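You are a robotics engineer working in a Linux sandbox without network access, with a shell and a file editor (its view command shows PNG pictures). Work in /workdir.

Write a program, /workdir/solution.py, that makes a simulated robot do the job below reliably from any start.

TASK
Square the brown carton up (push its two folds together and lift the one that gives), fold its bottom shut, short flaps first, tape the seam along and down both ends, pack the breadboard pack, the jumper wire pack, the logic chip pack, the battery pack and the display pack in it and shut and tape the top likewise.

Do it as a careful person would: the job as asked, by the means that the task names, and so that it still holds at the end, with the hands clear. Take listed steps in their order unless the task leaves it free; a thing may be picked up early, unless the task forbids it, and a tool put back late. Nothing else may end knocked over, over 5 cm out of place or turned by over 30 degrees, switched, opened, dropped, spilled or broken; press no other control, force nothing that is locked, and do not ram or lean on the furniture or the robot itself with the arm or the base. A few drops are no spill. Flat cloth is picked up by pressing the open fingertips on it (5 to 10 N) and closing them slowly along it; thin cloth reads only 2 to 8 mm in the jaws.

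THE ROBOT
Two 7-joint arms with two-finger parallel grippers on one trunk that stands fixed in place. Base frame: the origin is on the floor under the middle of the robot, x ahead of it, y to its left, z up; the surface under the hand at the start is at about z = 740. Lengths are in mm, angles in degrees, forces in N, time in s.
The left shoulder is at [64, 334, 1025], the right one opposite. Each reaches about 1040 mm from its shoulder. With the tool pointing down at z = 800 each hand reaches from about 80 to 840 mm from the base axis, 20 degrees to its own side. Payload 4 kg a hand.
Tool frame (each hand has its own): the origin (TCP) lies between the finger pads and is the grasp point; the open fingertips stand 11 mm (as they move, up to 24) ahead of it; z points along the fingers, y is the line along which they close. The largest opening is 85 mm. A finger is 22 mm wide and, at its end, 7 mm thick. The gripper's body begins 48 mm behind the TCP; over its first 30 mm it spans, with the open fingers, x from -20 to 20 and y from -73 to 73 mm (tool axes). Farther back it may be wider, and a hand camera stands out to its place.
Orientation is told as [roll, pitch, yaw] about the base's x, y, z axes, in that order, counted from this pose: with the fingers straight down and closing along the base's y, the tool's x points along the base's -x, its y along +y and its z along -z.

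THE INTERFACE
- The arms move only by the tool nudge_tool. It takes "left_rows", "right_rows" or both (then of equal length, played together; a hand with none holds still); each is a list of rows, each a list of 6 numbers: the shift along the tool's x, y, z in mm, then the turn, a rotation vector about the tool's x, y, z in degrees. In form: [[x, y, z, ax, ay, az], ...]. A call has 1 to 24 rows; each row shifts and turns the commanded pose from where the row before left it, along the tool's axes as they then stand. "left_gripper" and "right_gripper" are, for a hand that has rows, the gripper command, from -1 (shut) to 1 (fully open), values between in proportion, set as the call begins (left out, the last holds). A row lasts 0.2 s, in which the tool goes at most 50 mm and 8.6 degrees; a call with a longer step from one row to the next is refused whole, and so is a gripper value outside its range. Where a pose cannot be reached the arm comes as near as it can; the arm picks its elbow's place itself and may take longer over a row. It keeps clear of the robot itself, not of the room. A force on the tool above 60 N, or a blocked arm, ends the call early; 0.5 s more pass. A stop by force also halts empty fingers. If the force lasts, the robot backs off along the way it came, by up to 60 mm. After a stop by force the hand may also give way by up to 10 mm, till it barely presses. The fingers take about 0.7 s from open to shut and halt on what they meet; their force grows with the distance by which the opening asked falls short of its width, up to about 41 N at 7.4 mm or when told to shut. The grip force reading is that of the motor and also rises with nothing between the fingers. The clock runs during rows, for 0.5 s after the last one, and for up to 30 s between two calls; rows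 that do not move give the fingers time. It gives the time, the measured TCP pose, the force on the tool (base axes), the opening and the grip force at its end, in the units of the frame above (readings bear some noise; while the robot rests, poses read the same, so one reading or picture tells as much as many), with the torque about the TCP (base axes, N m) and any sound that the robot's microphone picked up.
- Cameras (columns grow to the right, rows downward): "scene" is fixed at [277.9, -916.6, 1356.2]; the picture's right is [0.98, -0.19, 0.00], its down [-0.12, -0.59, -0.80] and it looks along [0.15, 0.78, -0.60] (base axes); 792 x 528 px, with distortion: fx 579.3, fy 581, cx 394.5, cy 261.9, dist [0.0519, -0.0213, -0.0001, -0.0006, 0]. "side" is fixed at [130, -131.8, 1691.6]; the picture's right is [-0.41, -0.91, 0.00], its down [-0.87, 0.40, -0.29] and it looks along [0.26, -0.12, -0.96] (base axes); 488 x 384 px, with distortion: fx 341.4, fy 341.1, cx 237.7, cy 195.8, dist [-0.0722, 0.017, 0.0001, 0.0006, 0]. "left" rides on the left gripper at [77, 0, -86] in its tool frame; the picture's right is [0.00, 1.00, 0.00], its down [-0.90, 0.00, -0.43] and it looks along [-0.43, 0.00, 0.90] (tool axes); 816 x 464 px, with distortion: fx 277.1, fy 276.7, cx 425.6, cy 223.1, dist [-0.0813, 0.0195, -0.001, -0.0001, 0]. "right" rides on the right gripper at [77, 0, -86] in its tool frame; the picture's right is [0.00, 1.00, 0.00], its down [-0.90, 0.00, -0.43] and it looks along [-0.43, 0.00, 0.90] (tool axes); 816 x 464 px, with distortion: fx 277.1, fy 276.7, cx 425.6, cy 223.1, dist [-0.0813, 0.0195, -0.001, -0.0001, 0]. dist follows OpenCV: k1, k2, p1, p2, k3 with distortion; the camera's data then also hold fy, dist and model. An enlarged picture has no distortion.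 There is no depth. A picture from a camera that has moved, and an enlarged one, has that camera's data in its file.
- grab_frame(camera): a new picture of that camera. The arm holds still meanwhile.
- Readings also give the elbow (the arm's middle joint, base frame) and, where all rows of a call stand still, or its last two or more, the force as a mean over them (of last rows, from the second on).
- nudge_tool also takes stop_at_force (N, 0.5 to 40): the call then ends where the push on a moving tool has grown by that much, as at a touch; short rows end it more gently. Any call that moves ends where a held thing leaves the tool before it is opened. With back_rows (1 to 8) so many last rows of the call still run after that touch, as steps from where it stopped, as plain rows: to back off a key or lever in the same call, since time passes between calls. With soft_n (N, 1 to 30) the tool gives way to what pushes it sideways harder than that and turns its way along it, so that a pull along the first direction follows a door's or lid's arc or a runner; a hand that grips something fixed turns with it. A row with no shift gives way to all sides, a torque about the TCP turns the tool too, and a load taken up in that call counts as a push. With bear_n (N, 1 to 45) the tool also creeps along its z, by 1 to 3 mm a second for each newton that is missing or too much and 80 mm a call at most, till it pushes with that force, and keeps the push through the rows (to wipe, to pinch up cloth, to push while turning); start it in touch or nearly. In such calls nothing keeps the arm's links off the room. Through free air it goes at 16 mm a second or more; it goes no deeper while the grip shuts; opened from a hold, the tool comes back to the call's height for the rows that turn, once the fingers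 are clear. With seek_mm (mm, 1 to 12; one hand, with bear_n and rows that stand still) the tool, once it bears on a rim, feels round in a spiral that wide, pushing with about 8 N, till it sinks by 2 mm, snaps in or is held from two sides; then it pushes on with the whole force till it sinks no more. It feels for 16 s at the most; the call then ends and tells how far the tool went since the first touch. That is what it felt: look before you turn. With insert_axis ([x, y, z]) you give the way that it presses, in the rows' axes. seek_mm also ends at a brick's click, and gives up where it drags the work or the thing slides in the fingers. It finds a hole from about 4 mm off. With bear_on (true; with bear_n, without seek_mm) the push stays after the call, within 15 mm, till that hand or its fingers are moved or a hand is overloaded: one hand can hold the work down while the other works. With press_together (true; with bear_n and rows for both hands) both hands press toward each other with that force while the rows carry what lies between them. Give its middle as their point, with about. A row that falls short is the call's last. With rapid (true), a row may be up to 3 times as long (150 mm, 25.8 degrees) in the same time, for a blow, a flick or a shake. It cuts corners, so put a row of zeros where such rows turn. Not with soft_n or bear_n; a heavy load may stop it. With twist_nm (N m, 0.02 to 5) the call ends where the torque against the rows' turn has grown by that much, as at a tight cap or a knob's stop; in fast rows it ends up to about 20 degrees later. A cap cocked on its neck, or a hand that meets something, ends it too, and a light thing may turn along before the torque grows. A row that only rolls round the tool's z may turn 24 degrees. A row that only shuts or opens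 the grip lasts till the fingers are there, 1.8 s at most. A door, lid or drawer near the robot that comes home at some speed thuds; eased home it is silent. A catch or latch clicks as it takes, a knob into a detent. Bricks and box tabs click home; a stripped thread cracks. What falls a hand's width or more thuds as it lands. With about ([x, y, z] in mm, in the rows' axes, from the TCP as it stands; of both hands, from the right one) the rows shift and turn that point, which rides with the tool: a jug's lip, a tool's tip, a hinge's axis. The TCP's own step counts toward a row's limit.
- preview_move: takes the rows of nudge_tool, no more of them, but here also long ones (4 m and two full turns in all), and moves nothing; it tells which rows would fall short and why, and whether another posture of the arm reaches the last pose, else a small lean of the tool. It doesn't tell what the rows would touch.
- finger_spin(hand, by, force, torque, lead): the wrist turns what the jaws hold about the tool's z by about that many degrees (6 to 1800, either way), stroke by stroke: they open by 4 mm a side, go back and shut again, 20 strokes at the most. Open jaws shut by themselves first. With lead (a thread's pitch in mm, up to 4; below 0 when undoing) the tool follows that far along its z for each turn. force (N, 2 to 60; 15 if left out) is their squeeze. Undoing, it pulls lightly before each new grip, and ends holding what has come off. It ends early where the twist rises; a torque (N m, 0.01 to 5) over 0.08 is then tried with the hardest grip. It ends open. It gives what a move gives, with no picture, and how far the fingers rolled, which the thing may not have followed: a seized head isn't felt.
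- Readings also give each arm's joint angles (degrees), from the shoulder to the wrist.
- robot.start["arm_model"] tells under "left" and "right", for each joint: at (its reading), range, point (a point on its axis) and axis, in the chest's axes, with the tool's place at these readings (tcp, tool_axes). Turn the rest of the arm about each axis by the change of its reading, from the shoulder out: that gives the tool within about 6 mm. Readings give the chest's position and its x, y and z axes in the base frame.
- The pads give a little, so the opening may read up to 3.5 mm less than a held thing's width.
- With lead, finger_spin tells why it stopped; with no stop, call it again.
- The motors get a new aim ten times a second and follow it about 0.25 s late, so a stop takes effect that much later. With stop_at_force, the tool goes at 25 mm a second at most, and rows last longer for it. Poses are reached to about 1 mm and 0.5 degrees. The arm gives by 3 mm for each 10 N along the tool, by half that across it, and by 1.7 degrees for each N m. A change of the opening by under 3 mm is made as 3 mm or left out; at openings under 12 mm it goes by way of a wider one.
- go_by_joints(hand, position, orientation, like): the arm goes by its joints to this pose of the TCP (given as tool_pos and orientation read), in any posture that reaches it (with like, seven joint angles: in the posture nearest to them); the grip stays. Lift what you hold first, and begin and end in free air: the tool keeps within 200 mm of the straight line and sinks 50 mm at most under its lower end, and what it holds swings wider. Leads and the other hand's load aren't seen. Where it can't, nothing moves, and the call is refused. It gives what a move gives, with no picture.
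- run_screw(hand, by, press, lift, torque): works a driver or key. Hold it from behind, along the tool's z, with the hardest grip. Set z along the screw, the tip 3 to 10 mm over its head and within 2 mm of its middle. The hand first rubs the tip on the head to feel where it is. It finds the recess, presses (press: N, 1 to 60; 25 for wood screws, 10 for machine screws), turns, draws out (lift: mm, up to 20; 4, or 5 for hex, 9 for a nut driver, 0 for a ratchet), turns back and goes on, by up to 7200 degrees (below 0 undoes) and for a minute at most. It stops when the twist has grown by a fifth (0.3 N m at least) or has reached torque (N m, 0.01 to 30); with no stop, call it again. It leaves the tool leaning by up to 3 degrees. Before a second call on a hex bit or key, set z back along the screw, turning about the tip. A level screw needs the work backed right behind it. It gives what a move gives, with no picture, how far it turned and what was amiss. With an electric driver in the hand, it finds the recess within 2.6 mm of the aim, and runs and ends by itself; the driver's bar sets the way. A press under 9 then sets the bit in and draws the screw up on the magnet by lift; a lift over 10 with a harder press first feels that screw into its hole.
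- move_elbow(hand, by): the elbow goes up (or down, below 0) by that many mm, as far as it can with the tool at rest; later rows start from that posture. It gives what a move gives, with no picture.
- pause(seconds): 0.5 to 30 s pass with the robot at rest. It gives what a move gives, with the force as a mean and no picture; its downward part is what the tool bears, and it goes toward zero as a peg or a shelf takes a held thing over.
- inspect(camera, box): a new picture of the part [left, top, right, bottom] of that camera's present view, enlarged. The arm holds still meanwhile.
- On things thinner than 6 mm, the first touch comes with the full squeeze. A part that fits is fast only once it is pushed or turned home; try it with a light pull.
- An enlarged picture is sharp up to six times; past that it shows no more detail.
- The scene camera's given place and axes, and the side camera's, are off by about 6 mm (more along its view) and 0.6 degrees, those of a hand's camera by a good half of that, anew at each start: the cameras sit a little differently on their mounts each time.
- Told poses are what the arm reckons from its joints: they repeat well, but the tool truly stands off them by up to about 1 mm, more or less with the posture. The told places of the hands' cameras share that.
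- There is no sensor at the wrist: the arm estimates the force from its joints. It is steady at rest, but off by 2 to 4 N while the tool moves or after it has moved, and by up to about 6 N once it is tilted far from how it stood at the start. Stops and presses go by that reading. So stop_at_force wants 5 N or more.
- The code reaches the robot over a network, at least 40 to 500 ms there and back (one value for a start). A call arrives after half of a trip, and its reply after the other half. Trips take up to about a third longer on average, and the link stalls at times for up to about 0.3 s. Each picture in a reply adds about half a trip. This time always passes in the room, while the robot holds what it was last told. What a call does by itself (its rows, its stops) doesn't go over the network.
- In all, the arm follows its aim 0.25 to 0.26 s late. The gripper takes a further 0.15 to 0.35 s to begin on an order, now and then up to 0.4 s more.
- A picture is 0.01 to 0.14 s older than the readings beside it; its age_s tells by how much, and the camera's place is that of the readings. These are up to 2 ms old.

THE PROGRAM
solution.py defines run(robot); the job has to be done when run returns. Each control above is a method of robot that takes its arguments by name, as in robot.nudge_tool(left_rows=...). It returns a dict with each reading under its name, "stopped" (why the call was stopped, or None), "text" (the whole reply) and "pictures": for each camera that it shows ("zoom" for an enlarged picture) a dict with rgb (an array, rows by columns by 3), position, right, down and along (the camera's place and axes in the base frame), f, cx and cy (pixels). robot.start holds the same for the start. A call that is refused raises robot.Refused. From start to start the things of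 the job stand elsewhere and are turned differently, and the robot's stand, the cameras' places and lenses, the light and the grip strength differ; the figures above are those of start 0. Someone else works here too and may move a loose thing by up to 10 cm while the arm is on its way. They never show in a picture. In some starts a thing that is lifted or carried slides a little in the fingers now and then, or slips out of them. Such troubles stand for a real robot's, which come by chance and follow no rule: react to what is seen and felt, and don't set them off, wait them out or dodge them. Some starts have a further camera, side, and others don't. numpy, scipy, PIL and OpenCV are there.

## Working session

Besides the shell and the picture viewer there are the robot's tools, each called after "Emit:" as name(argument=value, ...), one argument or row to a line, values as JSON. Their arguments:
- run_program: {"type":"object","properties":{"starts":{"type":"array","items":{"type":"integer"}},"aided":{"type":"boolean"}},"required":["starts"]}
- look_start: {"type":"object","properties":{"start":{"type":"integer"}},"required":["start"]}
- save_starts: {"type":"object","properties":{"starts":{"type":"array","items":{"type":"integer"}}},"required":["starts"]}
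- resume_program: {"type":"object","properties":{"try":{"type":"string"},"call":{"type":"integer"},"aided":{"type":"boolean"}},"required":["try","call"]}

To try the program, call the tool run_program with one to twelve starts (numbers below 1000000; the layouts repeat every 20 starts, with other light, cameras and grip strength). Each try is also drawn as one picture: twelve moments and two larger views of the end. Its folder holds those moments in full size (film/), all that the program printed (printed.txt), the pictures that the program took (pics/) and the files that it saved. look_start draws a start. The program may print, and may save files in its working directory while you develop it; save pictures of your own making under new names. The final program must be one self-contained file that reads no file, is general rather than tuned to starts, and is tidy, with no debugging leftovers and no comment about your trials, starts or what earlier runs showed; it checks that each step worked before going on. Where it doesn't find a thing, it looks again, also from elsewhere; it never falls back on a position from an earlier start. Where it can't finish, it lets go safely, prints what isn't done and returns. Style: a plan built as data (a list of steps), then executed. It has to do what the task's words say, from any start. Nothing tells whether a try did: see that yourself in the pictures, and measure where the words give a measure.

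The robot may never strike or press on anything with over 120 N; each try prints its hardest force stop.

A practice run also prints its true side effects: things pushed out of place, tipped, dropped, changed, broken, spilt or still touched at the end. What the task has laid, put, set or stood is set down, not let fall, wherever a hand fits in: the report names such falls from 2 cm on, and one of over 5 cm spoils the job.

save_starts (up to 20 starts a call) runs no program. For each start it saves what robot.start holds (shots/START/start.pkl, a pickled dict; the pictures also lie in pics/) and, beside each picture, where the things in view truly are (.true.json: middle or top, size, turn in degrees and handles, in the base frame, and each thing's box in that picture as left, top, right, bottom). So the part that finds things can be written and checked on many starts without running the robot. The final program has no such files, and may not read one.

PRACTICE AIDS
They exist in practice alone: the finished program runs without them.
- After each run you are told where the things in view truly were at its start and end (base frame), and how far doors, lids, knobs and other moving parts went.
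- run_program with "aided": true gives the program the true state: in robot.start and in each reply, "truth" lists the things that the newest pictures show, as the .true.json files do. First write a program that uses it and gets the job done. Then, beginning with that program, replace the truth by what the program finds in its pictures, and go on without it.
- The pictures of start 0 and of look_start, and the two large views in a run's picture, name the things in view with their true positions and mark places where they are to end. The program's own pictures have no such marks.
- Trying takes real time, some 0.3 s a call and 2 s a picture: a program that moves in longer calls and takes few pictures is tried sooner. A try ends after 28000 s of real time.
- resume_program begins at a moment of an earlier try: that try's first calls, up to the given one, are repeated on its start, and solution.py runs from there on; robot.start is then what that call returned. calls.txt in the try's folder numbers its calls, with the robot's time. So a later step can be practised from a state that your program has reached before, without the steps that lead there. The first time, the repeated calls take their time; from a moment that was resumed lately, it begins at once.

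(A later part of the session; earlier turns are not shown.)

```bash
cd /workdir && cat src/b_model.py src/c_real.py src/e_run.py src/z_dev.py
```

```text
# ---------------------------------------------------------------- the things

LENGTH, WIDTH = 107.0, 76.5         # from the carton's middle to the middle of its end and long walls
CARD = 1.8                          # half the thickness of the card
FLAP = 75.0
FLAP_SHARES = 0.95, 0.94            # how much of its wall's width a long and a short flap have
LONG_HINGE, SHORT_HINGE = 46.0, 42.0
LID = LONG_HINGE + CARD             # from the carton's middle to the outside of its shut flaps
FLAT = -87.0                        # the skew of the flat carton
ROLLER = 12.0                       # radius of the tape gun's roller
ROLLER_AT = np.array([141.5, -51., 0.])
HANDLE, HANDLE_AT = 22.0, np.array([-45., -19.3, 0.])     # the handle's width, and where it is held
NOSE_AT = np.array([150., -51., -29.])
HUB, HUB_AT = 36.7, np.array([35.5, 8.7, 24.5])      # radius and middle of the red disc in the roll
ROLL, ROLL_AT = 54.0, HUB_AT * [1, 1, 0]
GUN_SIZE = np.array([307., 125., 58.])      # as it lies on its side
GUN_LEAN = 32                       # how far back the hand leans when it takes the gun for taping
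TAB = 45.0                          # how far the tape runs down each end
TRAY = np.array([290., 180., 12.])
TRAY_FLOOR = TABLE + 4
LABEL, LABEL_AT = 24.2, 4.5         # the length of the white label on a pack, and how far it is off the middle

Pack = namedtuple('Pack', 'size hues stack')
PACKS = {'breadboard pack': Pack((86, 56, 18), (200, 236), 0),
         'jumper wire pack': Pack((76, 44, 28), (14, 34), 1),
         'logic chip pack': Pack((62, 42, 24), (95, 150), 1),
         'battery pack': Pack((66, 50, 26), (38, 64), 0),
         'display pack': Pack((52, 40, 22), (-15, 13), 0)}


def box(pose, size):
    """The corners of a box's six faces."""
    square = np.array([(-1, -1), (1, -1), (1, 1), (-1, 1)])
    faces = [np.roll(np.c_[np.full(4, side), square], axis, 1) for axis in range(3) for side in (-1, 1)]
    return at(pose, np.array(faces) * size / 2)


def distance_to(pose, size, points):
    """How far, on the table, the nearest of the points lies from a box."""
    beyond = abs(at(inv(pose), points)[..., :2]) - np.array(size[:2]) / 2
    return (norm(np.maximum(beyond, 0), axis=-1) + np.minimum(beyond.max(-1), 0)).min()


class Carton(namedtuple('Carton', 'frame skew flaps under', defaults=(0., np.zeros(4), np.zeros(4)))):
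    """The carton. Its frame has x across, y along the seam and z toward the end being worked on.

    skew: how far it is out of square; flaps: how far those of that end are folded in, the long ones
    (left, right) and then the short ones (near, far); under: those of the other end.
    """

    def top(self):
        """The frame of the upper flaps' outside, once they are shut."""
        return self.frame @ T([0, 0, LID])

    def ground(self):
        """The frame of the wall on which it lies, with y toward the left fold."""
        return T(np.r_[at(self.frame, [0, -75 * sin(self.skew), 0])[:2], TABLE], Rz(heading(self.frame[:3, 1]) - 90))

    def faces(self):
        """The corners of both faces of the four walls and the eight flaps, in the carton's frame."""
        across, along = np.array([cos(self.skew), sin(self.skew), 0]), np.array([0, 1., 0])
        middle = np.array([-WIDTH * across, WIDTH * across, -LENGTH * along, LENGTH * along])
        half = np.array([LENGTH * along] * 2 + [WIDTH * across] * 2)
        out = np.array([[-1, 0, 0], [1, 0, 0], [across[1], -across[0], 0], [-across[1], across[0], 0]])
        hinge = np.outer([LONG_HINGE] * 2 + [SHORT_HINGE] * 2, UP)
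        panels = [(middle - hinge, half, 2 * hinge, out)]
        for sign, folds in ((1, self.flaps[:, None]), (-1, self.under[:, None])):
            panels.append((middle + sign * hinge, half * np.repeat(FLAP_SHARES, 2)[:, None],
                           FLAP * (sign * UP * cos(folds) - out * sin(folds)), out * cos(folds) + sign * UP * sin(folds)))
        root, half, reach, normal = (np.concatenate(part) for part in zip(*panels))
        corners = np.stack([root - half, root + half, root + half + reach, root - half + reach], 1)
        return np.concatenate([corners + side * CARD * normal[:, None] for side in (-1, 1)])

    def corners(self):
        return at(self.frame, self.faces())

    def highest(self):
        return self.corners()[..., 2].max()

    def rest_height(self, axes):
        """The height of the middle when the carton, turned like this, touches the table."""
        return TABLE - (self.faces() @ axes[2]).min()

    def moved_to(self, frame):
        """The carton in another pose; turned upside down, its other end is the one being worked on."""
        if frame[2, 2] < -0.9:
            return Carton(frame @ T(rotation=Rx(180)), -self.skew, self.under, self.flaps)
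        return self._replace(frame=frame)

    def folded(self, left, right, short):
        return self._replace(flaps=np.array([left, right, short, short], float))

    def varied(self, numbers):
        """The carton shifted in x and y, turned, skewed and with its flaps folded further by these numbers."""
        skew = self.skew + numbers[3]
        rise = WIDTH * (cos(skew) - cos(self.skew)) * abs(self.frame[2, 0])
        frame = T(self.frame[:3, 3] + [numbers[0], numbers[1], rise], Rz(numbers[2]) @ self.frame[:3, :3])
        return Carton(frame, skew, self.flaps + numbers[4:], self.under)


def lying_carton(ground, skew):
    """The carton as it lies on a long wall, with its bottom toward the robot."""
    return Carton(ground @ T([0, 75 * sin(skew), CARD + WIDTH * cos(skew)], Ry(-90)), skew)


def drum(middle, radius, *levels):
    """Points round a part of the gun that has its axis along z."""
    return np.array([middle + [radius * cos(a), radius * sin(a), z] for a in range(0, 360, 20) for z in levels])


BARE, RED, TAPED = range(3)
GUN_PARTS = (       # from the side with the plate to the side with the hub
    (BARE, np.array([(-39, 23, -29), (63, 24, -29), (143, -50, -29), (136, -59, -29), (-39, -33, -29)])),
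    (RED, drum(ROLL_AT, HUB, -24.5)),
    (RED, box(T(HANDLE_AT - [44, 0, 0]), (128, 21, 28)).reshape(-1, 3)),
    (TAPED, np.r_[drum(ROLLER_AT, ROLLER, -24, 24), drum(ROLL_AT + [49, 22, 0], 1, -24, 24)]),
    (TAPED, drum(ROLL_AT, ROLL, -24, 24)),
    (RED, drum(ROLL_AT, HUB, 24.5)))
ON_PLATE, ON_HUB, ON_NOSE = np.eye(3), Rx(180), Ry(50) @ Rx(-90)
GUN_RESTS = ON_PLATE, ON_HUB, ON_NOSE, Ry(-27) @ Rx(-90), Ry(-6) @ Rx(90)


def resting_gun(place, axes):
    """The gun's pose when, turned like this, it touches the table with its roll over a place. The handle may overhang."""
    lowest = min((points @ axes[2]).min() for colour, points in GUN_PARTS if colour != RED)
    return T(np.r_[place[:2] - (axes @ ROLL_AT)[:2], TABLE - lowest], axes)


def is_on(rest, gun):
    return gun[2, :3] @ rest[2] > 0.9


def gun_grip(lean):
    """The tool's pose in the gun's frame (x to the nose, z up as it lies) when it takes the handle."""
    return T(HANDLE_AT, attitude(0, lean, 180))


def grip_lean(grip):
    return norm(lean_and_facing(grip)[0])


def nodded(point, angle):
    """A turn of the lying gun, nose down, about one of its points."""
    return T(point, Ry(angle)) @ T(-point)


def gun_upright(u, z, lean, tilt=0.):
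    """The gun's pose in the frame of the carton's top, with its roller at (0, u, z), leaning along the seam and across."""
    return T([0, u, z], Ry(-tilt) @ Rx(-lean) @ Ry(90)) @ T(-ROLLER_AT)


class Eyes:
    """Takes pictures and finds the things in them."""

    def __init__(self, arms):
        self.arms = arms
        self.fitted = {hand: [] for hand in HANDS}      # each fit of a hand camera's place, and how well it fitted
        self.mounts = {}
        for hand in HANDS:
            if arms.now['t'] > 1: continue  #dev
            self.calibrate(hand, arms.now['pictures'][hand])
        self.scene = None       # the fixed camera's view when the carton was last measured
        self.looked = None      # and the time of it

    def calibrate(self, hand, picture):
        """Improve the camera's place on the hand by a picture of the open fingers."""
        self.fitted[hand].append(find_mount(picture, self.arms.pose(hand)))
        poses, shares = zip(*self.fitted[hand])
        place = np.average([pose[:3, 3] for pose in poses], 0, np.power(shares, 8) + 1e-9)
        self.mounts[hand] = T(place, poses[-1][:3, :3])

    def view(self, hand):
        picture = self.arms.picture(hand)
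        if self.arms.opening(hand) > OPEN - 1 and len(self.fitted[hand]) < 5:
            self.calibrate(hand, picture)
        view = View(picture, self.arms.pose(hand) @ self.mounts[hand])
        view.hide_fingers(self.arms.pose(hand), self.arms.opening(hand))
        return view

    def survey(self):
        """The table's front and right edges, the tray, the flat carton and the gun; None for what isn't found."""
        left, right = self.view('left'), self.view('right')
        front, side = table_edges([left, right])
        carton, share, _ = carton_in(left, lying_carton(T([450, -195, TABLE]), FLAT), 250, range(-48, 49, 6))
        dev.seen('survey', (front, side, share, [m[1] for h in HANDS for m in self.fitted[h]]))  #dev
        return front, side, front and tray_in(left, front), carton if share > 0.5 else None, gun_on_table(right)

    def carton(self, hand, guesses):
        """The carton by the model that fits best, or None. The first model has the benefit of the doubt."""
        view = self.view(hand)
        fits = [carton_in(view, guess) for guess in guesses]
        best = int(np.argmax([share + 3 * cover + 0.12 * (number == 0) for number, (_, share, cover) in enumerate(fits)]))
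        found, share, cover = fits[best]
        dev.seen('carton', (guesses, fits, best))  #dev
        if share < 0.45 or cover < 0.7:
            return None
        self.scene = View(self.arms.picture('scene'))
        self.looked = self.arms.now['t']
        return found

    def just_looked(self):
        return self.looked == self.arms.now['t']

    def carton_has_moved(self, carton):
        """Whether the fixed camera now sees the mat where it saw the carton."""
        view = View(self.arms.picture('scene'))
        card = (silhouette(view, carton.corners(), 1) > 0) & card_mask(self.scene)
        bared = card & open_mat(view)
        if self.arms.holding['left']:
            bared &= silhouette(view, box(self.arms.pose('left'), np.full(3, 110)), 1) == 0
        count = cv2.morphologyEx(bared.astype(np.uint8), cv2.MORPH_OPEN, np.ones((2, 2), np.uint8)).sum()
        dev.seen('moved', count)  #dev
        return count > max(150, 0.025 * card.sum())

    def tape(self, top, end):
        share = tape_share(self.view('left'), top, end)
        dev.seen('tape', (top, end, share))  #dev
        return share > (0.75 if end else 0.93)

    def gun(self, carton=None):
        """The gun as it lies on its plate; with the carton given, also as it may have fallen near that."""
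        view = self.view('right')
        found = gun_on_table(view)
        if found is None and carton is not None:
            found = fallen_gun(view, silhouette(view, carton.corners(), 1) > 0)
        dev.seen('gun', found)  #dev
        return found

    def grip(self, grip):
        """How the right hand holds the gun by now; None if that is far from how it did."""
        found = gun_in_hand(self.view('right'), self.arms.pose('right'), grip)
        dev.seen('grip', (grip, found))  #dev
        return found

    def pack(self, name, near, reach, tray=None):
        """A pack near a point: at that height, or, with the tray given, in the tray or on the mat beside it."""
        view, pack = self.view('left'), PACKS[name]
        found = pack_in(view, pack, near if tray is None else np.r_[near[:2], TRAY_FLOOR + pack.size[2] / 2], reach)
        if found is not None and tray is not None and distance_to(tray, TRAY, found[:3, 3]) > 0:
            found = pack_in(view, pack, np.r_[found[:2, 3], TABLE + pack.size[2] / 2], 20)
        dev.seen('pack', (name, near, found))  #dev
        return found




def carry_out(job, what, method, *arguments):
    """Do one step. After a trouble the hands draw back and the step begins anew. Tells whether it got done."""
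    for attempt in range(TRIES):
        try:
            method(job, *arguments)
            return True
        except (Trouble, ValueError, IndexError, cv2.error) as trouble:
            print('Could not %s: %s.' % (what, trouble))
            dev.trouble(trouble)  #dev
            job.retreat()
    return False


def run(robot):
    job, steps = Job(robot), plan()
    dev.begin(job)  #dev
    for number, step in enumerate(steps):
        if not dev.step(number, step[0]): continue  #dev
        if not carry_out(job, *step):
            job.let_go()
            print('Not done: %s.' % '; '.join(rest[0] for rest in steps[number:]))
            return
    dev.log('DONE t%.0f calls %d pics %d' % (job.arms.now['t'], dev.n, dev.pics))  #dev
    print('The carton is packed, and taped at the bottom and at the top.')
import pickle, copy, traceback
np.set_printoptions(precision=1, suppress=True, linewidth=170)
def f1(v): return '('+','.join('%.1f'%x for x in v)+')'
class Dev:
    dry=False
    def __init__(s): s.n=0; s.truth={}; s.fresh=set(); s.static={}; s.kept=[]; s.end='bottom'; s.zooms=True; s.lastq={}; s.first=0; s.last=99; s.k=0; s.pics=0
    def log(s,*a):
        with open('log.txt','a') as f: f.write(' '.join(str(x) for x in a)+'\n')
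    def eat(s,r):
        s.fresh=set()
        for t in r.get('truth',[]) or []: s.truth[t['name']]=t; s.fresh.add(t['name'])
    def called(s,arms,name,r):
        s.n+=1; s.eat(r)
        if name=='grab_frame':
            s.pics+=1; s.lastpic=list(r['pictures'])[0]
            if s.lastpic!='scene': s.handnow={k:v for k,v in r.items() if k not in('pictures','truth','arm_model','text')}; s.handtruth={n:s.truth[n] for n in s.fresh}; s.handpic=(s.n,s.lastpic)
        if name in('nudge_tool','go_by_joints') and not s.dry:
            for h in HANDS:
                q=np.array(r[h+'_joint angles']); print(s.n,h[0],*q.round().astype(int),file=open('joints.txt','a')); m=min((np.array([175,126,175,145,175,117,175])-abs(q)).min(),q[3]-2)
                if (m<4 or q[5]<0) and norm(q-s.lastq.get(h,0))>40: s.log('  J#%d'%s.n,h,q.round().astype(int)); s.lastq[h]=q
        for l in r['text'].split('\n'):
            k=l.split(':')[0]
            if l and not any(k.endswith(x) for x in ('tool_pos','orientation','wrist_force','moment','opening','gripper_force','joint angles','elbow','chest position','chest axes','mean force','stops so far',"tool's z of")) and k!='t' and name in('nudge_tool','go_by_joints','pause'):
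                s.log('  TXT#%d'%s.n,l[:200].replace("the force on the tool changed by as much as was asked; the commanded pose now lies on the row's line, as far along as the tool got",'touch'))
    def cs(s):
        o=[]
        for n in sorted(s.fresh):
            t=s.truth[n]
            if n=='brown carton': o.append('C(%d,%d,%d)y%d t%d'%(*t['centre'],t['yaw'],t['tilt']))
            elif n.startswith('brown carton') and 'now' in t:
                k=''.join(w[0] for w in n.split()[2:])
                if k in('bw','rw') or (k=='lw' and abs(t['now']-90)<1.5): continue
                if abs(t['now'])>=1.5 and abs(t['now']-90)>=1: o.append(k+'=%d'%round(t['now']))
        return ' '.join(o)
    def note(s,tag,*extra):
        if s.dry: return
        a=s.job.arms; R=s.job.carton.frame[:3,:3].T if s.job.carton is not None and s.job.carton.frame[2,2]>.9 else np.eye(3)
        o='%s #%d t%.0f'%(tag,s.n,a.now['t'])
        for h in HANDS: o+=' |%s d%s F%s w%.0f'%(h[0],f1(R@a.give(h)),'('+','.join('%.0f'%x for x in R@a.force(h))+')',a.opening(h))
        if a.holding['right']: o+=' M%.2f'%(R@a.now['right_moment'])[0]+' R'+f1(at(inv(s.job.carton.top())@a.pose('right')@inv(s.job.grip),ROLLER_AT))
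        s.log(o,'|',s.cs(),*extra)
    def zoom(s,top,size=480,c='scene'):
        if s.dry or not s.zooms: return
        a=s.job.arms; pic=s.job.eyes.scene; z=norm(top[:3,3]-pic.pose[:3,3]); u,v=pic.pixels(top[:3,3])[0]; w=size/z*pic.lens[0,0]/2
        W,H=pic.size; hh=w*H/W
        u=np.clip(u,min(w,W/2),max(W-w,W/2)); v=np.clip(v,min(hh,H/2),max(H-hh,H/2))
        a.call('inspect',camera=c,box=[int(max(0,u-w)),int(max(0,v-hh)),int(min(W,u+w)),int(min(H,v+hh))])
    def seen(s,kind,x):
        T_=s.handtruth; o=''
        if kind=='carton':
            guesses,fits,best=x; c=fits[best][0]; x=([tuple(g) for g in guesses],[(tuple(f[0]),*f[1:]) for f in fits],best)
            o='%d of %s'%(best,' '.join('%.2f/%.2f'%f[1:] for f in fits))+' at %s yaw %.1f moved %s skew %.1f flaps %s'%(f1(c.frame[:2,3]),heading(c.frame[:3,1])-90 if abs(c.frame[2,1])<.5 else heading(c.frame[:3,0]),f1((c.frame-guesses[0].frame)[:2,3]),c.skew,c.flaps.round())
            W=[T_.get(n) for n in('brown carton','brown carton back wall','brown carton left wall','brown carton right wall')]
            for a,b in (W[:2],W[2:]):
                if a and b: o+=' err %s'%f1(c.frame[:3,3]-np.add(a['centre'],b['centre'])/2); break
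        elif kind=='gun':
            t=T_.get('red tape gun'); o='None' if x is None else f1(x[:2,3])+' %.0f'%heading(x[:3,0])+' up'+f1(x[2,:3]*10)+(' err %s %.1f'%(f1(x[:3,3]-t['centre']),heading(x[:3,0])-t['yaw']) if t else '')
        elif kind=='grip': o='None' if x[1] is None else f1(at(gun_grip(32)@inv(x[1]),ROLLER_AT)-ROLLER_AT)+' lean %.1f'%norm(lean_and_facing(x[1])[0])
        elif kind=='pack':
            t=T_.get(x[0]); f=x[2]; o=x[0][:5]+(' None' if f is None else ' %s off %s'%(f1(f[:3,3]),f1(f[:3,3]-x[1]))+(' err %s %.1f'%(f1(f[:3,3]-t['centre']),wrap(heading(f[:3,0])-t['yaw']-90,180)) if t else ''))+' %s'%np.round(dev_rim[1:],2).tolist()
        elif kind=='tape': o='%d %.2f %s'%(x[1],x[2],np.round(dev_rim[1],2).tolist())
        elif kind=='moved':
            if x<40: return
            o=x
        else: o=np.round(np.hstack([np.nan if v is None else v for v in x]),2).tolist()
        s.log('  %s #%d'%(kind,s.n),o)
        s.kept.append(dict(kind=kind,x=x,pic=s.handpic,now=s.handnow,truth=T_,mounts=dict(s.job.eyes.mounts),k=s.k)); pickle.dump(s.kept,open('seen.pkl','wb'))
    def save(s,k):
        j=s.job; d={a:b for a,b in j.__dict__.items() if a not in('arms','eyes','carton')}
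        st=dict(job=d,carton=j.carton and tuple(j.carton),holding=j.arms.holding,end=s.end,n=s.n,k=k,eyes={a:b for a,b in j.eyes.__dict__.items() if a in('mounts','fitted')})
        pickle.dump(st,open('state_%d.pkl'%k,'wb'))
    def load(s,blob):
        import base64,zlib; st=pickle.loads(zlib.decompress(base64.b64decode(blob))); j=s.job; j.__dict__.update(st['job']); j.arms.holding=st['holding']; s.end=st['end']; s.n=st['n']; j.eyes.__dict__.update(st['eyes'])
        if st['carton']: j.carton=Carton(*st['carton'])
        j.eyes.scene=View(j.arms.picture('scene')); s.first=st['k']
    def begin(s,job):
        s.job=job; s.dry=type(job.arms.robot).__name__=='Dry'; s.eat(job.arms.now); setup(job)
    def step(s,k,what):
        if s.first<=k<=s.last:
            s.k=k
            if not s.dry: s.save(k)
            s.log('== %d %s (after call %d, t%.0f)'%(k,what,s.n,s.job.arms.now['t'])); return True
    def trouble(s,e):
        s.log('TROUBLE',e,[f.name+':%d'%f.lineno for f in traceback.extract_tb(e.__traceback__)][1:]); s.note('trouble',s.job.arms.now['left_joint angles'],s.job.arms.now['right_joint angles'])
        if s.dry: raise SystemExit
        s.job.arms.picture('scene')
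dev=Dev()
def setup(job): pass
```

```bash
cd /workdir && cat src/c_eyes.py src/c_view.py
```

```text
def colours(image):
    """Hue, saturation and value."""
    return np.moveaxis(cv2.cvtColor(image / 255, cv2.COLOR_RGB2HSV), 2, 0)


def tinted(image, hues, least):
    hue, saturation, value = colours(image)
    return ((hue - hues[0]) % 360 < hues[1] - hues[0]) & (saturation > least) & (value > 0.07)


def mat_mask(image):
    return tinted(image, (95, 175), 0.15)


def open_mat(view):
    """The wide stretches of the mat in a picture, without small things of its colour."""
    mat = cv2.morphologyEx(mat_mask(view.smooth).astype(np.uint8), cv2.MORPH_OPEN, np.ones((2, 2), np.uint8))
    labels = cv2.connectedComponents(mat)[1]
    return (mat > 0) & (np.bincount(labels.ravel()) > 1500)[labels]


def card_mask(view):
    red, green, blue = np.moveaxis(view.smooth, 2, 0)
    return (red > 1.14 * green) & (red > 1.55 * blue) & (red > 15)


def red_patches(view):
    """The outlines of the red patches in a picture, the largest first."""
    mask = tinted(view.smooth, (-20, 17), 0.25) & (view.smooth[..., 0] > 30) & (view.clear > 0)
    mask = cv2.morphologyEx(mask.astype(np.uint8), cv2.MORPH_OPEN, np.ones((3, 3), np.uint8))
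    patches = cv2.findContours(mask, cv2.RETR_EXTERNAL, cv2.CHAIN_APPROX_NONE)[0]
    return sorted((p[:, 0].astype(float) for p in patches if cv2.contourArea(p) > 60), key=len, reverse=True)


def dark_ring(view, patch):
    """The middle of the dark line round a patch."""
    rim = patch[view.inside(patch, 7)][::2]
    out = rim - patch.mean(0)
    out /= norm(out, axis=1, keepdims=True)
    steps = np.arange(-4, 5.01, 0.25)
    darkest = view.sample(view.smooth[..., 0], rim[:, None] + out[:, None] * steps[:, None]).argmin(1)
    return (rim + out * steps[darkest, None])[(darkest > 2) & (darkest < len(steps) - 3)]


def off_hub(view, ring, gun):
    """How far the ring's pixels lie from the hub's rim, with the gun at this pose."""
    into = inv(gun @ T(HUB_AT))
    rays, eye = view.rays(ring) @ into[:3, :3].T, at(into, view.pose[:3, 3])
    return norm(eye[:2] - rays[:, :2] * eye[2] / rays[:, 2:], axis=1) - HUB


def gun_on_table(view):
    """The pose of the gun as it lies, from its red hub and handle."""
    level = TABLE + GUN_SIZE[2] / 2
    patches = red_patches(view)[:8]
    for patch in patches:
        middle = view.on_level(patch, level + HUB_AT[2])[:, :2]
        if not 1.6 * HUB < np.ptp(middle, axis=0).max() < 2.4 * HUB:
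            continue
        ring = dark_ring(view, patch)
        if len(ring) < 15:
            continue
        fit = least_squares(lambda xy: off_hub(view, ring, T(np.r_[xy - HUB_AT[:2], level])), middle.mean(0),
                            loss='soft_l1', f_scale=0.5)
        if np.percentile(abs(fit.fun), 70) > 1.8:
            continue
        for other in patches:
            centre, size, _ = cv2.minAreaRect(view.on_level(other, level)[:, :2].astype(np.float32))
            ahead = fit.x - centre
            if other is not patch and 60 < max(size) < 160 and min(size) < 50 and 85 < norm(ahead) < 160:
                axes = Rz(heading(ahead) - np.degrees(np.arcsin((HUB_AT[1] - HANDLE_AT[1]) / norm(ahead))))
                return T(np.r_[fit.x - (axes @ HUB_AT)[:2], level], axes)
    return None


def fallen_gun(view, hidden):
    """The pose of the gun in whichever way it has come to rest. hidden: where the picture shows the carton."""
    red = tinted(view.smooth, (-20, 17), 0.25) & (view.smooth[..., 0] > 30)
    taped = tinted(view.smooth, (17, 50), 0.55) & ~hidden
    matches = (np.array([-1. * red, red, taped]) * view.clear)[:, ::2, ::2].reshape(3, -1)
    worth = np.array([0.5, 2, 1])

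    def pose(numbers, rest):
        return resting_gun(numbers, Rz(numbers[2]) @ Ry(numbers[3]) @ rest)

    def agreement(gun):
        """How much of the gun's red and tape-coloured area the picture shows in these colours, and that area."""
        image = np.full(red[::2, ::2].shape, -1, np.int8)
        for colour, points in GUN_PARTS[::1 if at(inv(gun), view.pose[:3, 3])[2] > -29 else -1]:
            hull = cv2.convexHull(np.round(view.pixels(at(gun, points)) * 4).astype(np.int32))
            cv2.fillConvexPoly(image, hull, colour, shift=3)
        covered = np.flatnonzero(image >= 0)
        parts = image.flat[covered]
        dev_rim[0] = parts, covered  #dev
        return worth[parts] @ matches[parts, covered], worth[parts] @ (parts != BARE)

    def loss(numbers, rest):
        return 0.2 * numbers[3] ** 2 - np.dot(agreement(pose(numbers, rest)), [1, -0.3])

    def refined(start, rest):
        simplex = start + np.r_[np.zeros((1, 4)), np.diag([20, 20, 10, 6])]
        fit = minimize(loss, start, (rest,), 'Nelder-Mead', options=dict(initial_simplex=simplex, xatol=0.5, fatol=5))
        return fit.fun, pose(fit.x, rest)

    def starts(rest):
        for patch in red_patches(view)[:5]:
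            for yaw in range(0, 360, 15):
                handle = at(pose([0, 0, yaw, 0], rest), HANDLE_AT - [44, 0, 0])
                yield np.r_[(view.on_level(patch.mean(0), handle[2])[0] - handle)[:2], yaw, 0]

    def share(gun):
        shown, area = agreement(gun)
        return shown / (area + 200)

    fits = [refined(start, rest) for rest in GUN_RESTS
            for start in sorted(starts(rest), key=lambda start: share(pose(start, rest)))[-3:]]
    if not fits:
        return None
    gun = min(fits, key=lambda fit: fit[0])[1]
    dev_rim[1:] = [np.round([-fit[0] for fit in fits]).reshape(5, -1).max(1), share(gun)]  #dev
    return gun if share(gun) > 0.55 else None


def gun_in_hand(view, tool, grip):
    """The tool's pose in the gun's frame, from the hub as the holding hand's camera sees it."""
    def slid(numbers):
        return T(HANDLE_AT + numbers[:3], Ry(numbers[3]) @ Rx(numbers[4])) @ T(-HANDLE_AT)

    gun, steady = tool @ inv(grip), np.array([0.01, 0.05, 0.02, 0.01, 0.05])
    expected = view.pixels(at(gun, HUB_AT))[0]
    for patch in red_patches(view)[:3]:
        if norm(patch.mean(0) - expected) < 110 and np.ptp(patch[:, 0]) > 110:
            ring = dark_ring(view, patch)
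            if len(ring) > 50:
                fit = least_squares(lambda numbers: np.r_[off_hub(view, ring, gun @ slid(numbers)), numbers * steady],
                                    np.zeros(5), loss='soft_l1', f_scale=0.2)
                if np.percentile(abs(fit.fun), 70) < 0.4 and (abs(fit.x) < [25, 6, 25, 18, 8]).all():
                    return inv(slid(fit.x * [1, 1, 1, 1, 0])) @ grip
    return None


def along_edges(corners, count):
    """Points on the edges of four-cornered faces, and the edges' directions there."""
    ways = np.roll(corners, -1, 1) - corners
    shares = (np.arange(count)[:, None] + 0.5) / count
    return corners[:, :, None] + ways[:, :, None] * shares, np.repeat(ways[:, :, None], count, 2)


def silhouette(view, corners, scale):
    """A picture, at this scale, of where these faces are seen."""
    image = np.zeros((view.size[::-1] * scale).astype(int), np.uint8)
    rims = np.linspace(corners, np.roll(corners, -1, 1), 4, endpoint=False, axis=2)
    for rim in view.pixels(rims).reshape(len(corners), -1, 2):
        cv2.fillPoly(image, [np.round(((np.clip(rim, -999, 1999) + 0.5) * scale - 0.5) * 16).astype(np.int32)], 1, shift=4)
    return image


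def place_roughly(view, mask, corners_at, height, yaws, reach):
    """The shift and the turn at which a model covers most of a mask and least of what lies round it."""
    scale, numbers = 0.25, np.zeros(3)
    small = cv2.resize(((mask - 0.4) * view.clear).astype(np.float32), None, fx=scale, fy=scale, interpolation=cv2.INTER_AREA)
    for reach, turns in ((reach, yaws), (30, (-6, -3, 0, 3, 6)), (10, (-2, 0, 2))):
        middle = np.r_[corners_at(numbers)[..., :2].mean((0, 1)), height]
        pixel = view.pixels(middle)[0]
        pad = int(reach * scale * view.lens[0, 0] / norm(middle - view.pose[:3, 3])) + 1
        wide, tried = np.pad(small, pad), []
        for turn in turns:
            inner = silhouette(view, corners_at(numbers + [0, 0, turn]), scale)
            shape = 2. * inner - cv2.dilate(inner, np.ones((7, 7), np.uint8))
            _, score, _, where = cv2.minMaxLoc(cv2.matchTemplate(wide, shape.astype(np.float32), cv2.TM_CCORR))
            tried.append((score - 0.2 * abs(numbers[2] + turn), turn, where))
        _, turn, where = max(tried)
        numbers += np.r_[(view.on_level(pixel + (np.array(where) - pad) / scale, height)[0] - middle)[:2], turn]
    return numbers


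def fit_silhouette(view, image, corners_at, start, spread, reaches, least):
    """Fit a model's numbers so that its silhouette lies on the image's falling edges."""
    numbers = np.array(start, float)
    for reach in reaches:
        corners = corners_at(numbers)
        points, ways = (part.reshape(-1, 3) for part in along_edges(corners, 20))
        rays, pixels = points - view.pose[:3, 3], view.pixels(points)
        out = np.cross(ways, rays)
        out *= (norm(rays, axis=1) / np.maximum(norm(out, axis=1), 1e-9) / view.lens[0, 0])[:, None]
        covered = silhouette(view, corners, 2)
        left, right = (view.sample(covered, 2 * np.array([view.pixels(points + side * k * out) for k in (1, 2.5)]) + 0.5)
                       for side in (1, -1))
        rim = np.flatnonzero((abs(left.sum(0, int) - right.sum(0, int)) == 2) & view.inside(pixels))
        rim = rim[np.unique(pixels[rim] // 4, axis=0, return_index=True)[1]]
        if len(rim) < 20:
            return numbers, 0.
        beyond = (out * np.where(left[0], -1, 1)[:, None])[rim]

        def outline(trial):
            found = along_edges(corners_at(trial), 20)[0].reshape(-1, 3)[rim]
            return found, found + beyond

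        numbers, share = fit_outline(view, image, outline, numbers, (reach,), least, spread, start)
    dev_rim[0] = outline(numbers)[0]  #dev
    return numbers, share


def carton_in(view, guess, reach=130, yaws=range(-30, 31, 6)):
    """The carton as the picture shows it, the share of its outline that fits, and how well it covers the card."""
    mask = card_mask(view)
    red, green, blue = np.moveaxis(view.smooth, 2, 0)
    warmth = 2 * red - green - blue
    rough = place_roughly(view, mask, lambda numbers: guess.varied(np.r_[numbers, np.zeros(5)]).corners(),
                          (guess.highest() + guess.frame[2, 3]) / 2, yaws, reach)
    skew = 10 if guess.frame[2, 0] > 0.9 and guess.skew > -80 else 0.7 if guess.frame[2, 2] > 0.9 else 0.05
    spread = np.r_[30, 30, 10, skew, np.where(abs(guess.flaps - 45) < 38, 2, 0.1)]
    least = 0.1 * np.median(warmth[mask]) if mask.any() else 5
    fits = [fit_silhouette(view, warmth, lambda numbers: guess.varied(numbers).corners(), start, spread, (10, 6, 4, 3), least)
            for start in (np.r_[rough, np.zeros(5)], np.zeros(8))]
    numbers, share = max(fits, key=lambda fit: fit[1])
    found = guess.varied(numbers)
    inner = silhouette(view, found.corners(), 1)
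    near = (cv2.dilate(inner, np.ones((31, 31), np.uint8)) & view.clear) > 0
    return found, share, (mask & near & (inner > 0)).sum() / max(((mask | (inner > 0)) & near).sum(), 1)


def table_edges(views):
    """The x of the mat's front edge and the y of its right edge."""
    fronts, rights = [], []
    for view in views:
        image, seen, places = view.from_above([500, -450, TABLE], 500, 4)
        mat = cv2.morphologyEx((mat_mask(image) & seen).astype(np.uint8), cv2.MORPH_OPEN, np.ones((3, 3), np.uint8)) > 0
        for edges, axis in ((fronts, 0), (rights, 1)):
            for cells, lit, where in zip(*(np.moveaxis(part, axis, 1) for part in (mat, seen, places))):
                first = cells.argmax()
                if cells.sum() > 15 and first > 5 and lit[first - 5]:
                    edges.append(where[first, axis])
    return [np.percentile(edges, 20) if len(edges) > 10 else None for edges in (fronts, rights)]


def tray_in(view, front):
    """The pose of the black tray."""
    image, seen, places = view.from_above([front + 250, 60, TABLE + 8], 330, 2)
    _, saturation, value = colours(image)
    mat = np.median(value[mat_mask(image) & seen]) if (mat_mask(image) & seen).any() else 0.5
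    dark = seen & (places[..., 0] > front - 8) & (value < 0.75 * mat) & ~tinted(image, (90, 250), 0.17) & (saturation < 0.45)
    dark = cv2.morphologyEx(dark.astype(np.uint8), cv2.MORPH_OPEN, np.ones((2, 2), np.uint8))
    for patch in cv2.findContours(dark, cv2.RETR_EXTERNAL, cv2.CHAIN_APPROX_SIMPLE)[0]:
        centre, size, turn = cv2.minAreaRect(places[patch[:, 0, 1], patch[:, 0, 0], :2].astype(np.float32))
        if (abs(np.sort(size)[::-1] - TRAY[:2]) < 30).all():
            return T([*centre, TABLE + TRAY[2] / 2], Rz(turn + 90 * (size[1] > size[0])))
    return None


def pack_in(view, pack, near, reach):
    """The pose of a pack that lies level near a point: roughly by its colours, then by the edges of its top and label."""
    length, width, height = pack.size
    image, seen, places = view.from_above(near + UP * height / 2, reach + 60, 2)
    _, saturation, value = colours(image)
    signal = seen * (tinted(image, pack.hues, 0.36).astype(np.float32) - ((saturation < 0.3) & (value > 0.45)))
    cells, tried = np.moveaxis(np.mgrid[-60:61:2, -60:61:2], 0, 2), []
    for yaw in range(0, 360, 6):
        x, y = np.moveaxis(cells @ Rz(yaw)[:2, :2], 2, 0)
        inside = (abs(x) < length / 2) & (abs(y) < width / 2)
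        label = (abs(x - LABEL_AT) < LABEL / 2) & (abs(y) < width / 2 - 3)
        barcode = (abs(x + length / 2 - 9) < 4) & (abs(y) < width / 2 - 8)
        ring = (abs(x) < length / 2 + 7) & (abs(y) < width / 2 + 7) & ~inside
        pattern = sum(weight * part / part.sum() for weight, part in (
            (0.7, inside & ~label & ~barcode), (-0.4, label), (-0.1, barcode), (-0.3, ring)))
        score = cv2.matchTemplate(signal, pattern.astype(np.float32), cv2.TM_CCORR)
        tried.append((score.max(), yaw, np.unravel_index(score.argmax(), score.shape)))
    score, yaw, (row, column) = max(tried)
    dev_rim[1:] = [score]  #dev

    def lying(numbers):
        return T([*numbers[:2], near[2]], Rz(numbers[2]))

    faces = np.array([box(T(), pack.size)[-1], box(T([LABEL_AT, 0, 0]), (LABEL, width - 7, height))[-1, ::-1]])
    points, ways = (part.reshape(-1, 3) for part in along_edges(faces, 14))
    beyond = points + 0.3 * np.cross(ways, UP) / norm(ways, axis=1, keepdims=True)
    grain = view.lens[0, 0] / norm(near - view.pose[:3, 3])
    numbers, share = fit_outline(view, np.ptp(view.smooth, axis=2), lambda trial: at(lying(trial), [points, beyond]),
                                 [*places[row + 30, column + 30, :2], yaw], (int(2 + 3 * grain), 4, 3), 4, 10)
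    dev_rim[0], dev_rim[2:] = at(lying(numbers), points), [share]  #dev
    return lying(numbers) if min(score, share) > 0.45 else None


def tape_share(view, top, end):
    """How much of the seam (end 0), or of the first stretch down an end (1 or -1), differs from the bare card beside it."""
    if end:
        line_of_tape = np.linspace([0, end * (LENGTH + CARD), -10], [0, end * (LENGTH + CARD), -36], 10)
    else:
        line_of_tape = np.linspace([0, -98, 0], [0, 98, 0], 50)

    def strip(offsets):
        points = at(top, line_of_tape[:, None] + np.outer(offsets, [1, 0, 0]))
        return np.median(colours(view.sample(view.smooth, view.pixels(points).reshape(len(points), -1, 2)))[1:], 2)

    bare = strip([-56, -50, -44, 44, 50, 56])
    differs = [abs(np.log((strip(side * np.array([6, 9, 12])) + 0.02) / (bare + 0.02))).sum(0) for side in (-1, 1)]
    dev_rim[1:] = [np.percentile(differs, [5, 25, 50, 75])]  #dev
    return (np.min(differs, 0) > 0.12).mean()


dev_rim = [0]  #dev
# ---------------------------------------------------------------- pictures

class View:
    """A picture with its camera, whose pose is the one told unless a better one is given."""

    def __init__(self, picture, pose=None):
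        self.rgb = picture['rgb']
        axes = np.stack([picture['right'], picture['down'], picture['along']], 1)
        self.pose = T(picture['position'], Rotation.from_matrix(axes).as_matrix()) if pose is None else pose
        self.lens = np.array([[picture['f'], 0, picture['cx']], [0, picture.get('fy', picture['f']), picture['cy']],
                              [0, 0, 1.]])
        self.dist = np.array(picture.get('dist', np.zeros(5)), float)
        self.size = np.array(self.rgb.shape[1::-1])
        self.smooth = cv2.GaussianBlur(self.rgb.astype(np.float32), (0, 0), 0.8)
        self.clear = np.ones(self.rgb.shape[:2], np.uint8)

    def hide_fingers(self, tool, opening):
        """Mark the part of the picture that the hand itself fills."""
        half, tip = opening / 2, tip_ahead(opening)
        for side in (-1, 1):
            parts = ([(x, y, z) for x in (-12, 12) for y, z in ((half - 1, tip + 1), (half + 9, tip + 1),
                                                                (half - 1, tip - 42), (half + 15, tip - 30))],
                     [(x, y, z) for x in (-20, 20) for y, z in ((half - 1, tip - 41), (half + 16, tip - 41),
                                                                (half / 2 - 5, -51), (76, -68))],
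                     [(20, y, z) for y in (0, 30) for z in (-50, -60)])
            for part in parts:
                hull = cv2.convexHull(self.pixels(at(tool, np.multiply(part, [1, side, 1]))).astype(np.int32))
                cv2.fillConvexPoly(self.clear, hull, 0)
        self.clear = np.minimum.accumulate(self.clear, 0)

    def pixels(self, points):
        local = at(inv(self.pose), np.reshape(points, (-1, 3)))
        x, y = local[:, :2].T / np.maximum(local[:, 2], 1)
        k1, k2, p1, p2, k3 = self.dist
        r = np.minimum(x * x + y * y, 5)
        gain = 1 + r * (k1 + r * (k2 + r * k3))
        bent = np.stack([x * gain + 2 * p1 * x * y + p2 * (r + 2 * x * x),
                         y * gain + 2 * p2 * x * y + p1 * (r + 2 * y * y)], 1)
        return bent * np.diag(self.lens)[:2] + self.lens[:2, 2]

    def rays(self, pixels):
        flat = cv2.undistortPointsIter(np.reshape(pixels, (-1, 1, 2)).astype(float), self.lens, self.dist,
                                       None, None, (3, 20, 1e-6)).reshape(-1, 2)
        return np.c_[flat, np.ones(len(flat))] @ self.pose[:3, :3].T

    def on_level(self, pixels, height):
        """Where the pixels' rays meet a level plane."""
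        rays = self.rays(pixels)
        return self.pose[:3, 3] + rays * (height - self.pose[2, 3]) / np.minimum(rays[:, 2:], -1e-3)

    def inside(self, pixels, margin=3):
        """Which pixels lie in the picture and clear of the hand."""
        column, row = np.moveaxis(np.clip(pixels, 0, self.size - 1).astype(int), -1, 0)
        return ((pixels >= margin) & (pixels < self.size - margin)).all(-1) & (self.clear[row, column] > 0)

    def from_above(self, middle, reach, grain):
        """The level plane through a point as seen from straight above: colours, what is seen, and places."""
        steps = np.arange(-reach, reach + 1e-6, grain)
        places = np.stack(np.meshgrid(middle[0] + steps, middle[1] + steps, middle[2], indexing='ij'), -1)[:, :, 0]
        pixels = self.pixels(places).reshape(len(steps), len(steps), 2)
        return self.sample(self.smooth, pixels), self.inside(pixels, 1), places

    def sample(self, image, pixels):
        pixels = np.asarray(pixels, np.float32)
        return cv2.remap(image, pixels[..., 0], pixels[..., 1], cv2.INTER_LINEAR, borderMode=cv2.BORDER_REPLICATE)

    def edges(self, image, points, beyond, reach):
        """Where the image falls most steeply on the way from each point toward its partner in `beyond`.

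        Returns the pixels found, the directions of search and the steepness there.
        """
        start = self.pixels(points)
        way = self.pixels(beyond) - start
        way /= np.maximum(norm(way, axis=1, keepdims=True), 1e-9)
        steps = np.arange(-reach - 1, reach + 1.01, 0.5)
        profile = self.sample(image, start[:, None] + way[:, None] * steps[:, None])
        fall = profile[:, :-2] - profile[:, 2:]
        best, rows = fall[:, 1:-1].argmax(1) + 1, np.arange(len(start))
        before, peak, after = (fall[rows, best + k] for k in (-1, 0, 1))
        between = np.clip((after - before) / np.maximum(2 * (2 * peak - before - after), 1e-9), -1, 1)
        found = start + way * (steps[best + 1] + 0.5 * between)[:, None]
        return found, way, np.where(self.inside(found) & self.inside(start), peak, -1)


def fit_outline(view, image, outline, start, reaches, least, spread, expected=None):
    """Fit the numbers of a model so that its outline lies on the image's falling edges.

    outline(numbers) gives points on the edges and points just beyond them; spread tells how far each
    number may lie from the one expected. Returns the numbers and the share of the outline that fits.
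    """
    numbers = np.array(start, float)
    expected = numbers if expected is None else expected
    for reach in reaches:
        found, way, steepness = view.edges(image, *outline(numbers), reach)
        seen = steepness > least

        def misses(trial):
            off = ((view.pixels(outline(trial)[0]) - found) * way).sum(1)
            return np.r_[off[seen], (trial - expected) / spread]

        result = least_squares(misses, numbers, loss='cauchy', f_scale=max(0.4, reach / 8), max_nfev=25)
        numbers = result.x
    return numbers, (abs(result.fun[:seen.sum()]) < 1.2).sum() / max((steepness != -1).sum(), len(seen) / 2)


def line(a, b, out, count):
    """Points along an edge, and points just beyond it."""
    points = np.linspace(a, b, count)
    return points, points + 0.3 * np.asarray(out, float)


def joined(lines):
    return tuple(np.concatenate(part) for part in zip(*lines))


def find_mount(picture, tool):
    """A hand camera's pose in the tool's frame, from the light strips on the sides of the open fingers."""
    view = View(picture)
    light = view.smooth.sum(2)

    def outline(shift):
        lines = []
        for side in (-1, 1):
            inner, outer = side * 44.25, side * 49.5
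            lines += [line([FINGER, inner, -24], [FINGER, inner, 4], [0, -side, 0], 20),
                      line([FINGER, outer, -25], [FINGER, outer, -14], [0, side, 0], 10),
                      line([FINGER, inner + 1.2 * side, -26.5], [FINGER, outer - 1.2 * side, -26.5], [0, 0, -1], 14)]
        return [at(tool, points + shift) for points in joined(lines)]

    grid = np.mgrid[-12:12.1:1.5, -12:12.1:1.5, -15:15.1:1.5].reshape(3, -1).T
    points, beyond = outline(np.zeros(3))
    points = points + (grid @ tool[:3, :3].T)[:, None]
    inner, outer = (view.sample(light, view.pixels(points + sign * 5 * (beyond - outline(np.zeros(3))[0]))
                                .reshape(len(grid), -1, 2)) for sign in (-1, 1))
    best = np.clip(np.log((inner + 20) / (outer + 20)), -1, 0.5).mean(1).argmax()
    shift, share = fit_outline(view, light, outline, grid[best], (6, 5, 4, 3, 2), 0.02 * np.median(inner[best]), 10)
    return T(-shift) @ inv(tool) @ view.pose, share
```

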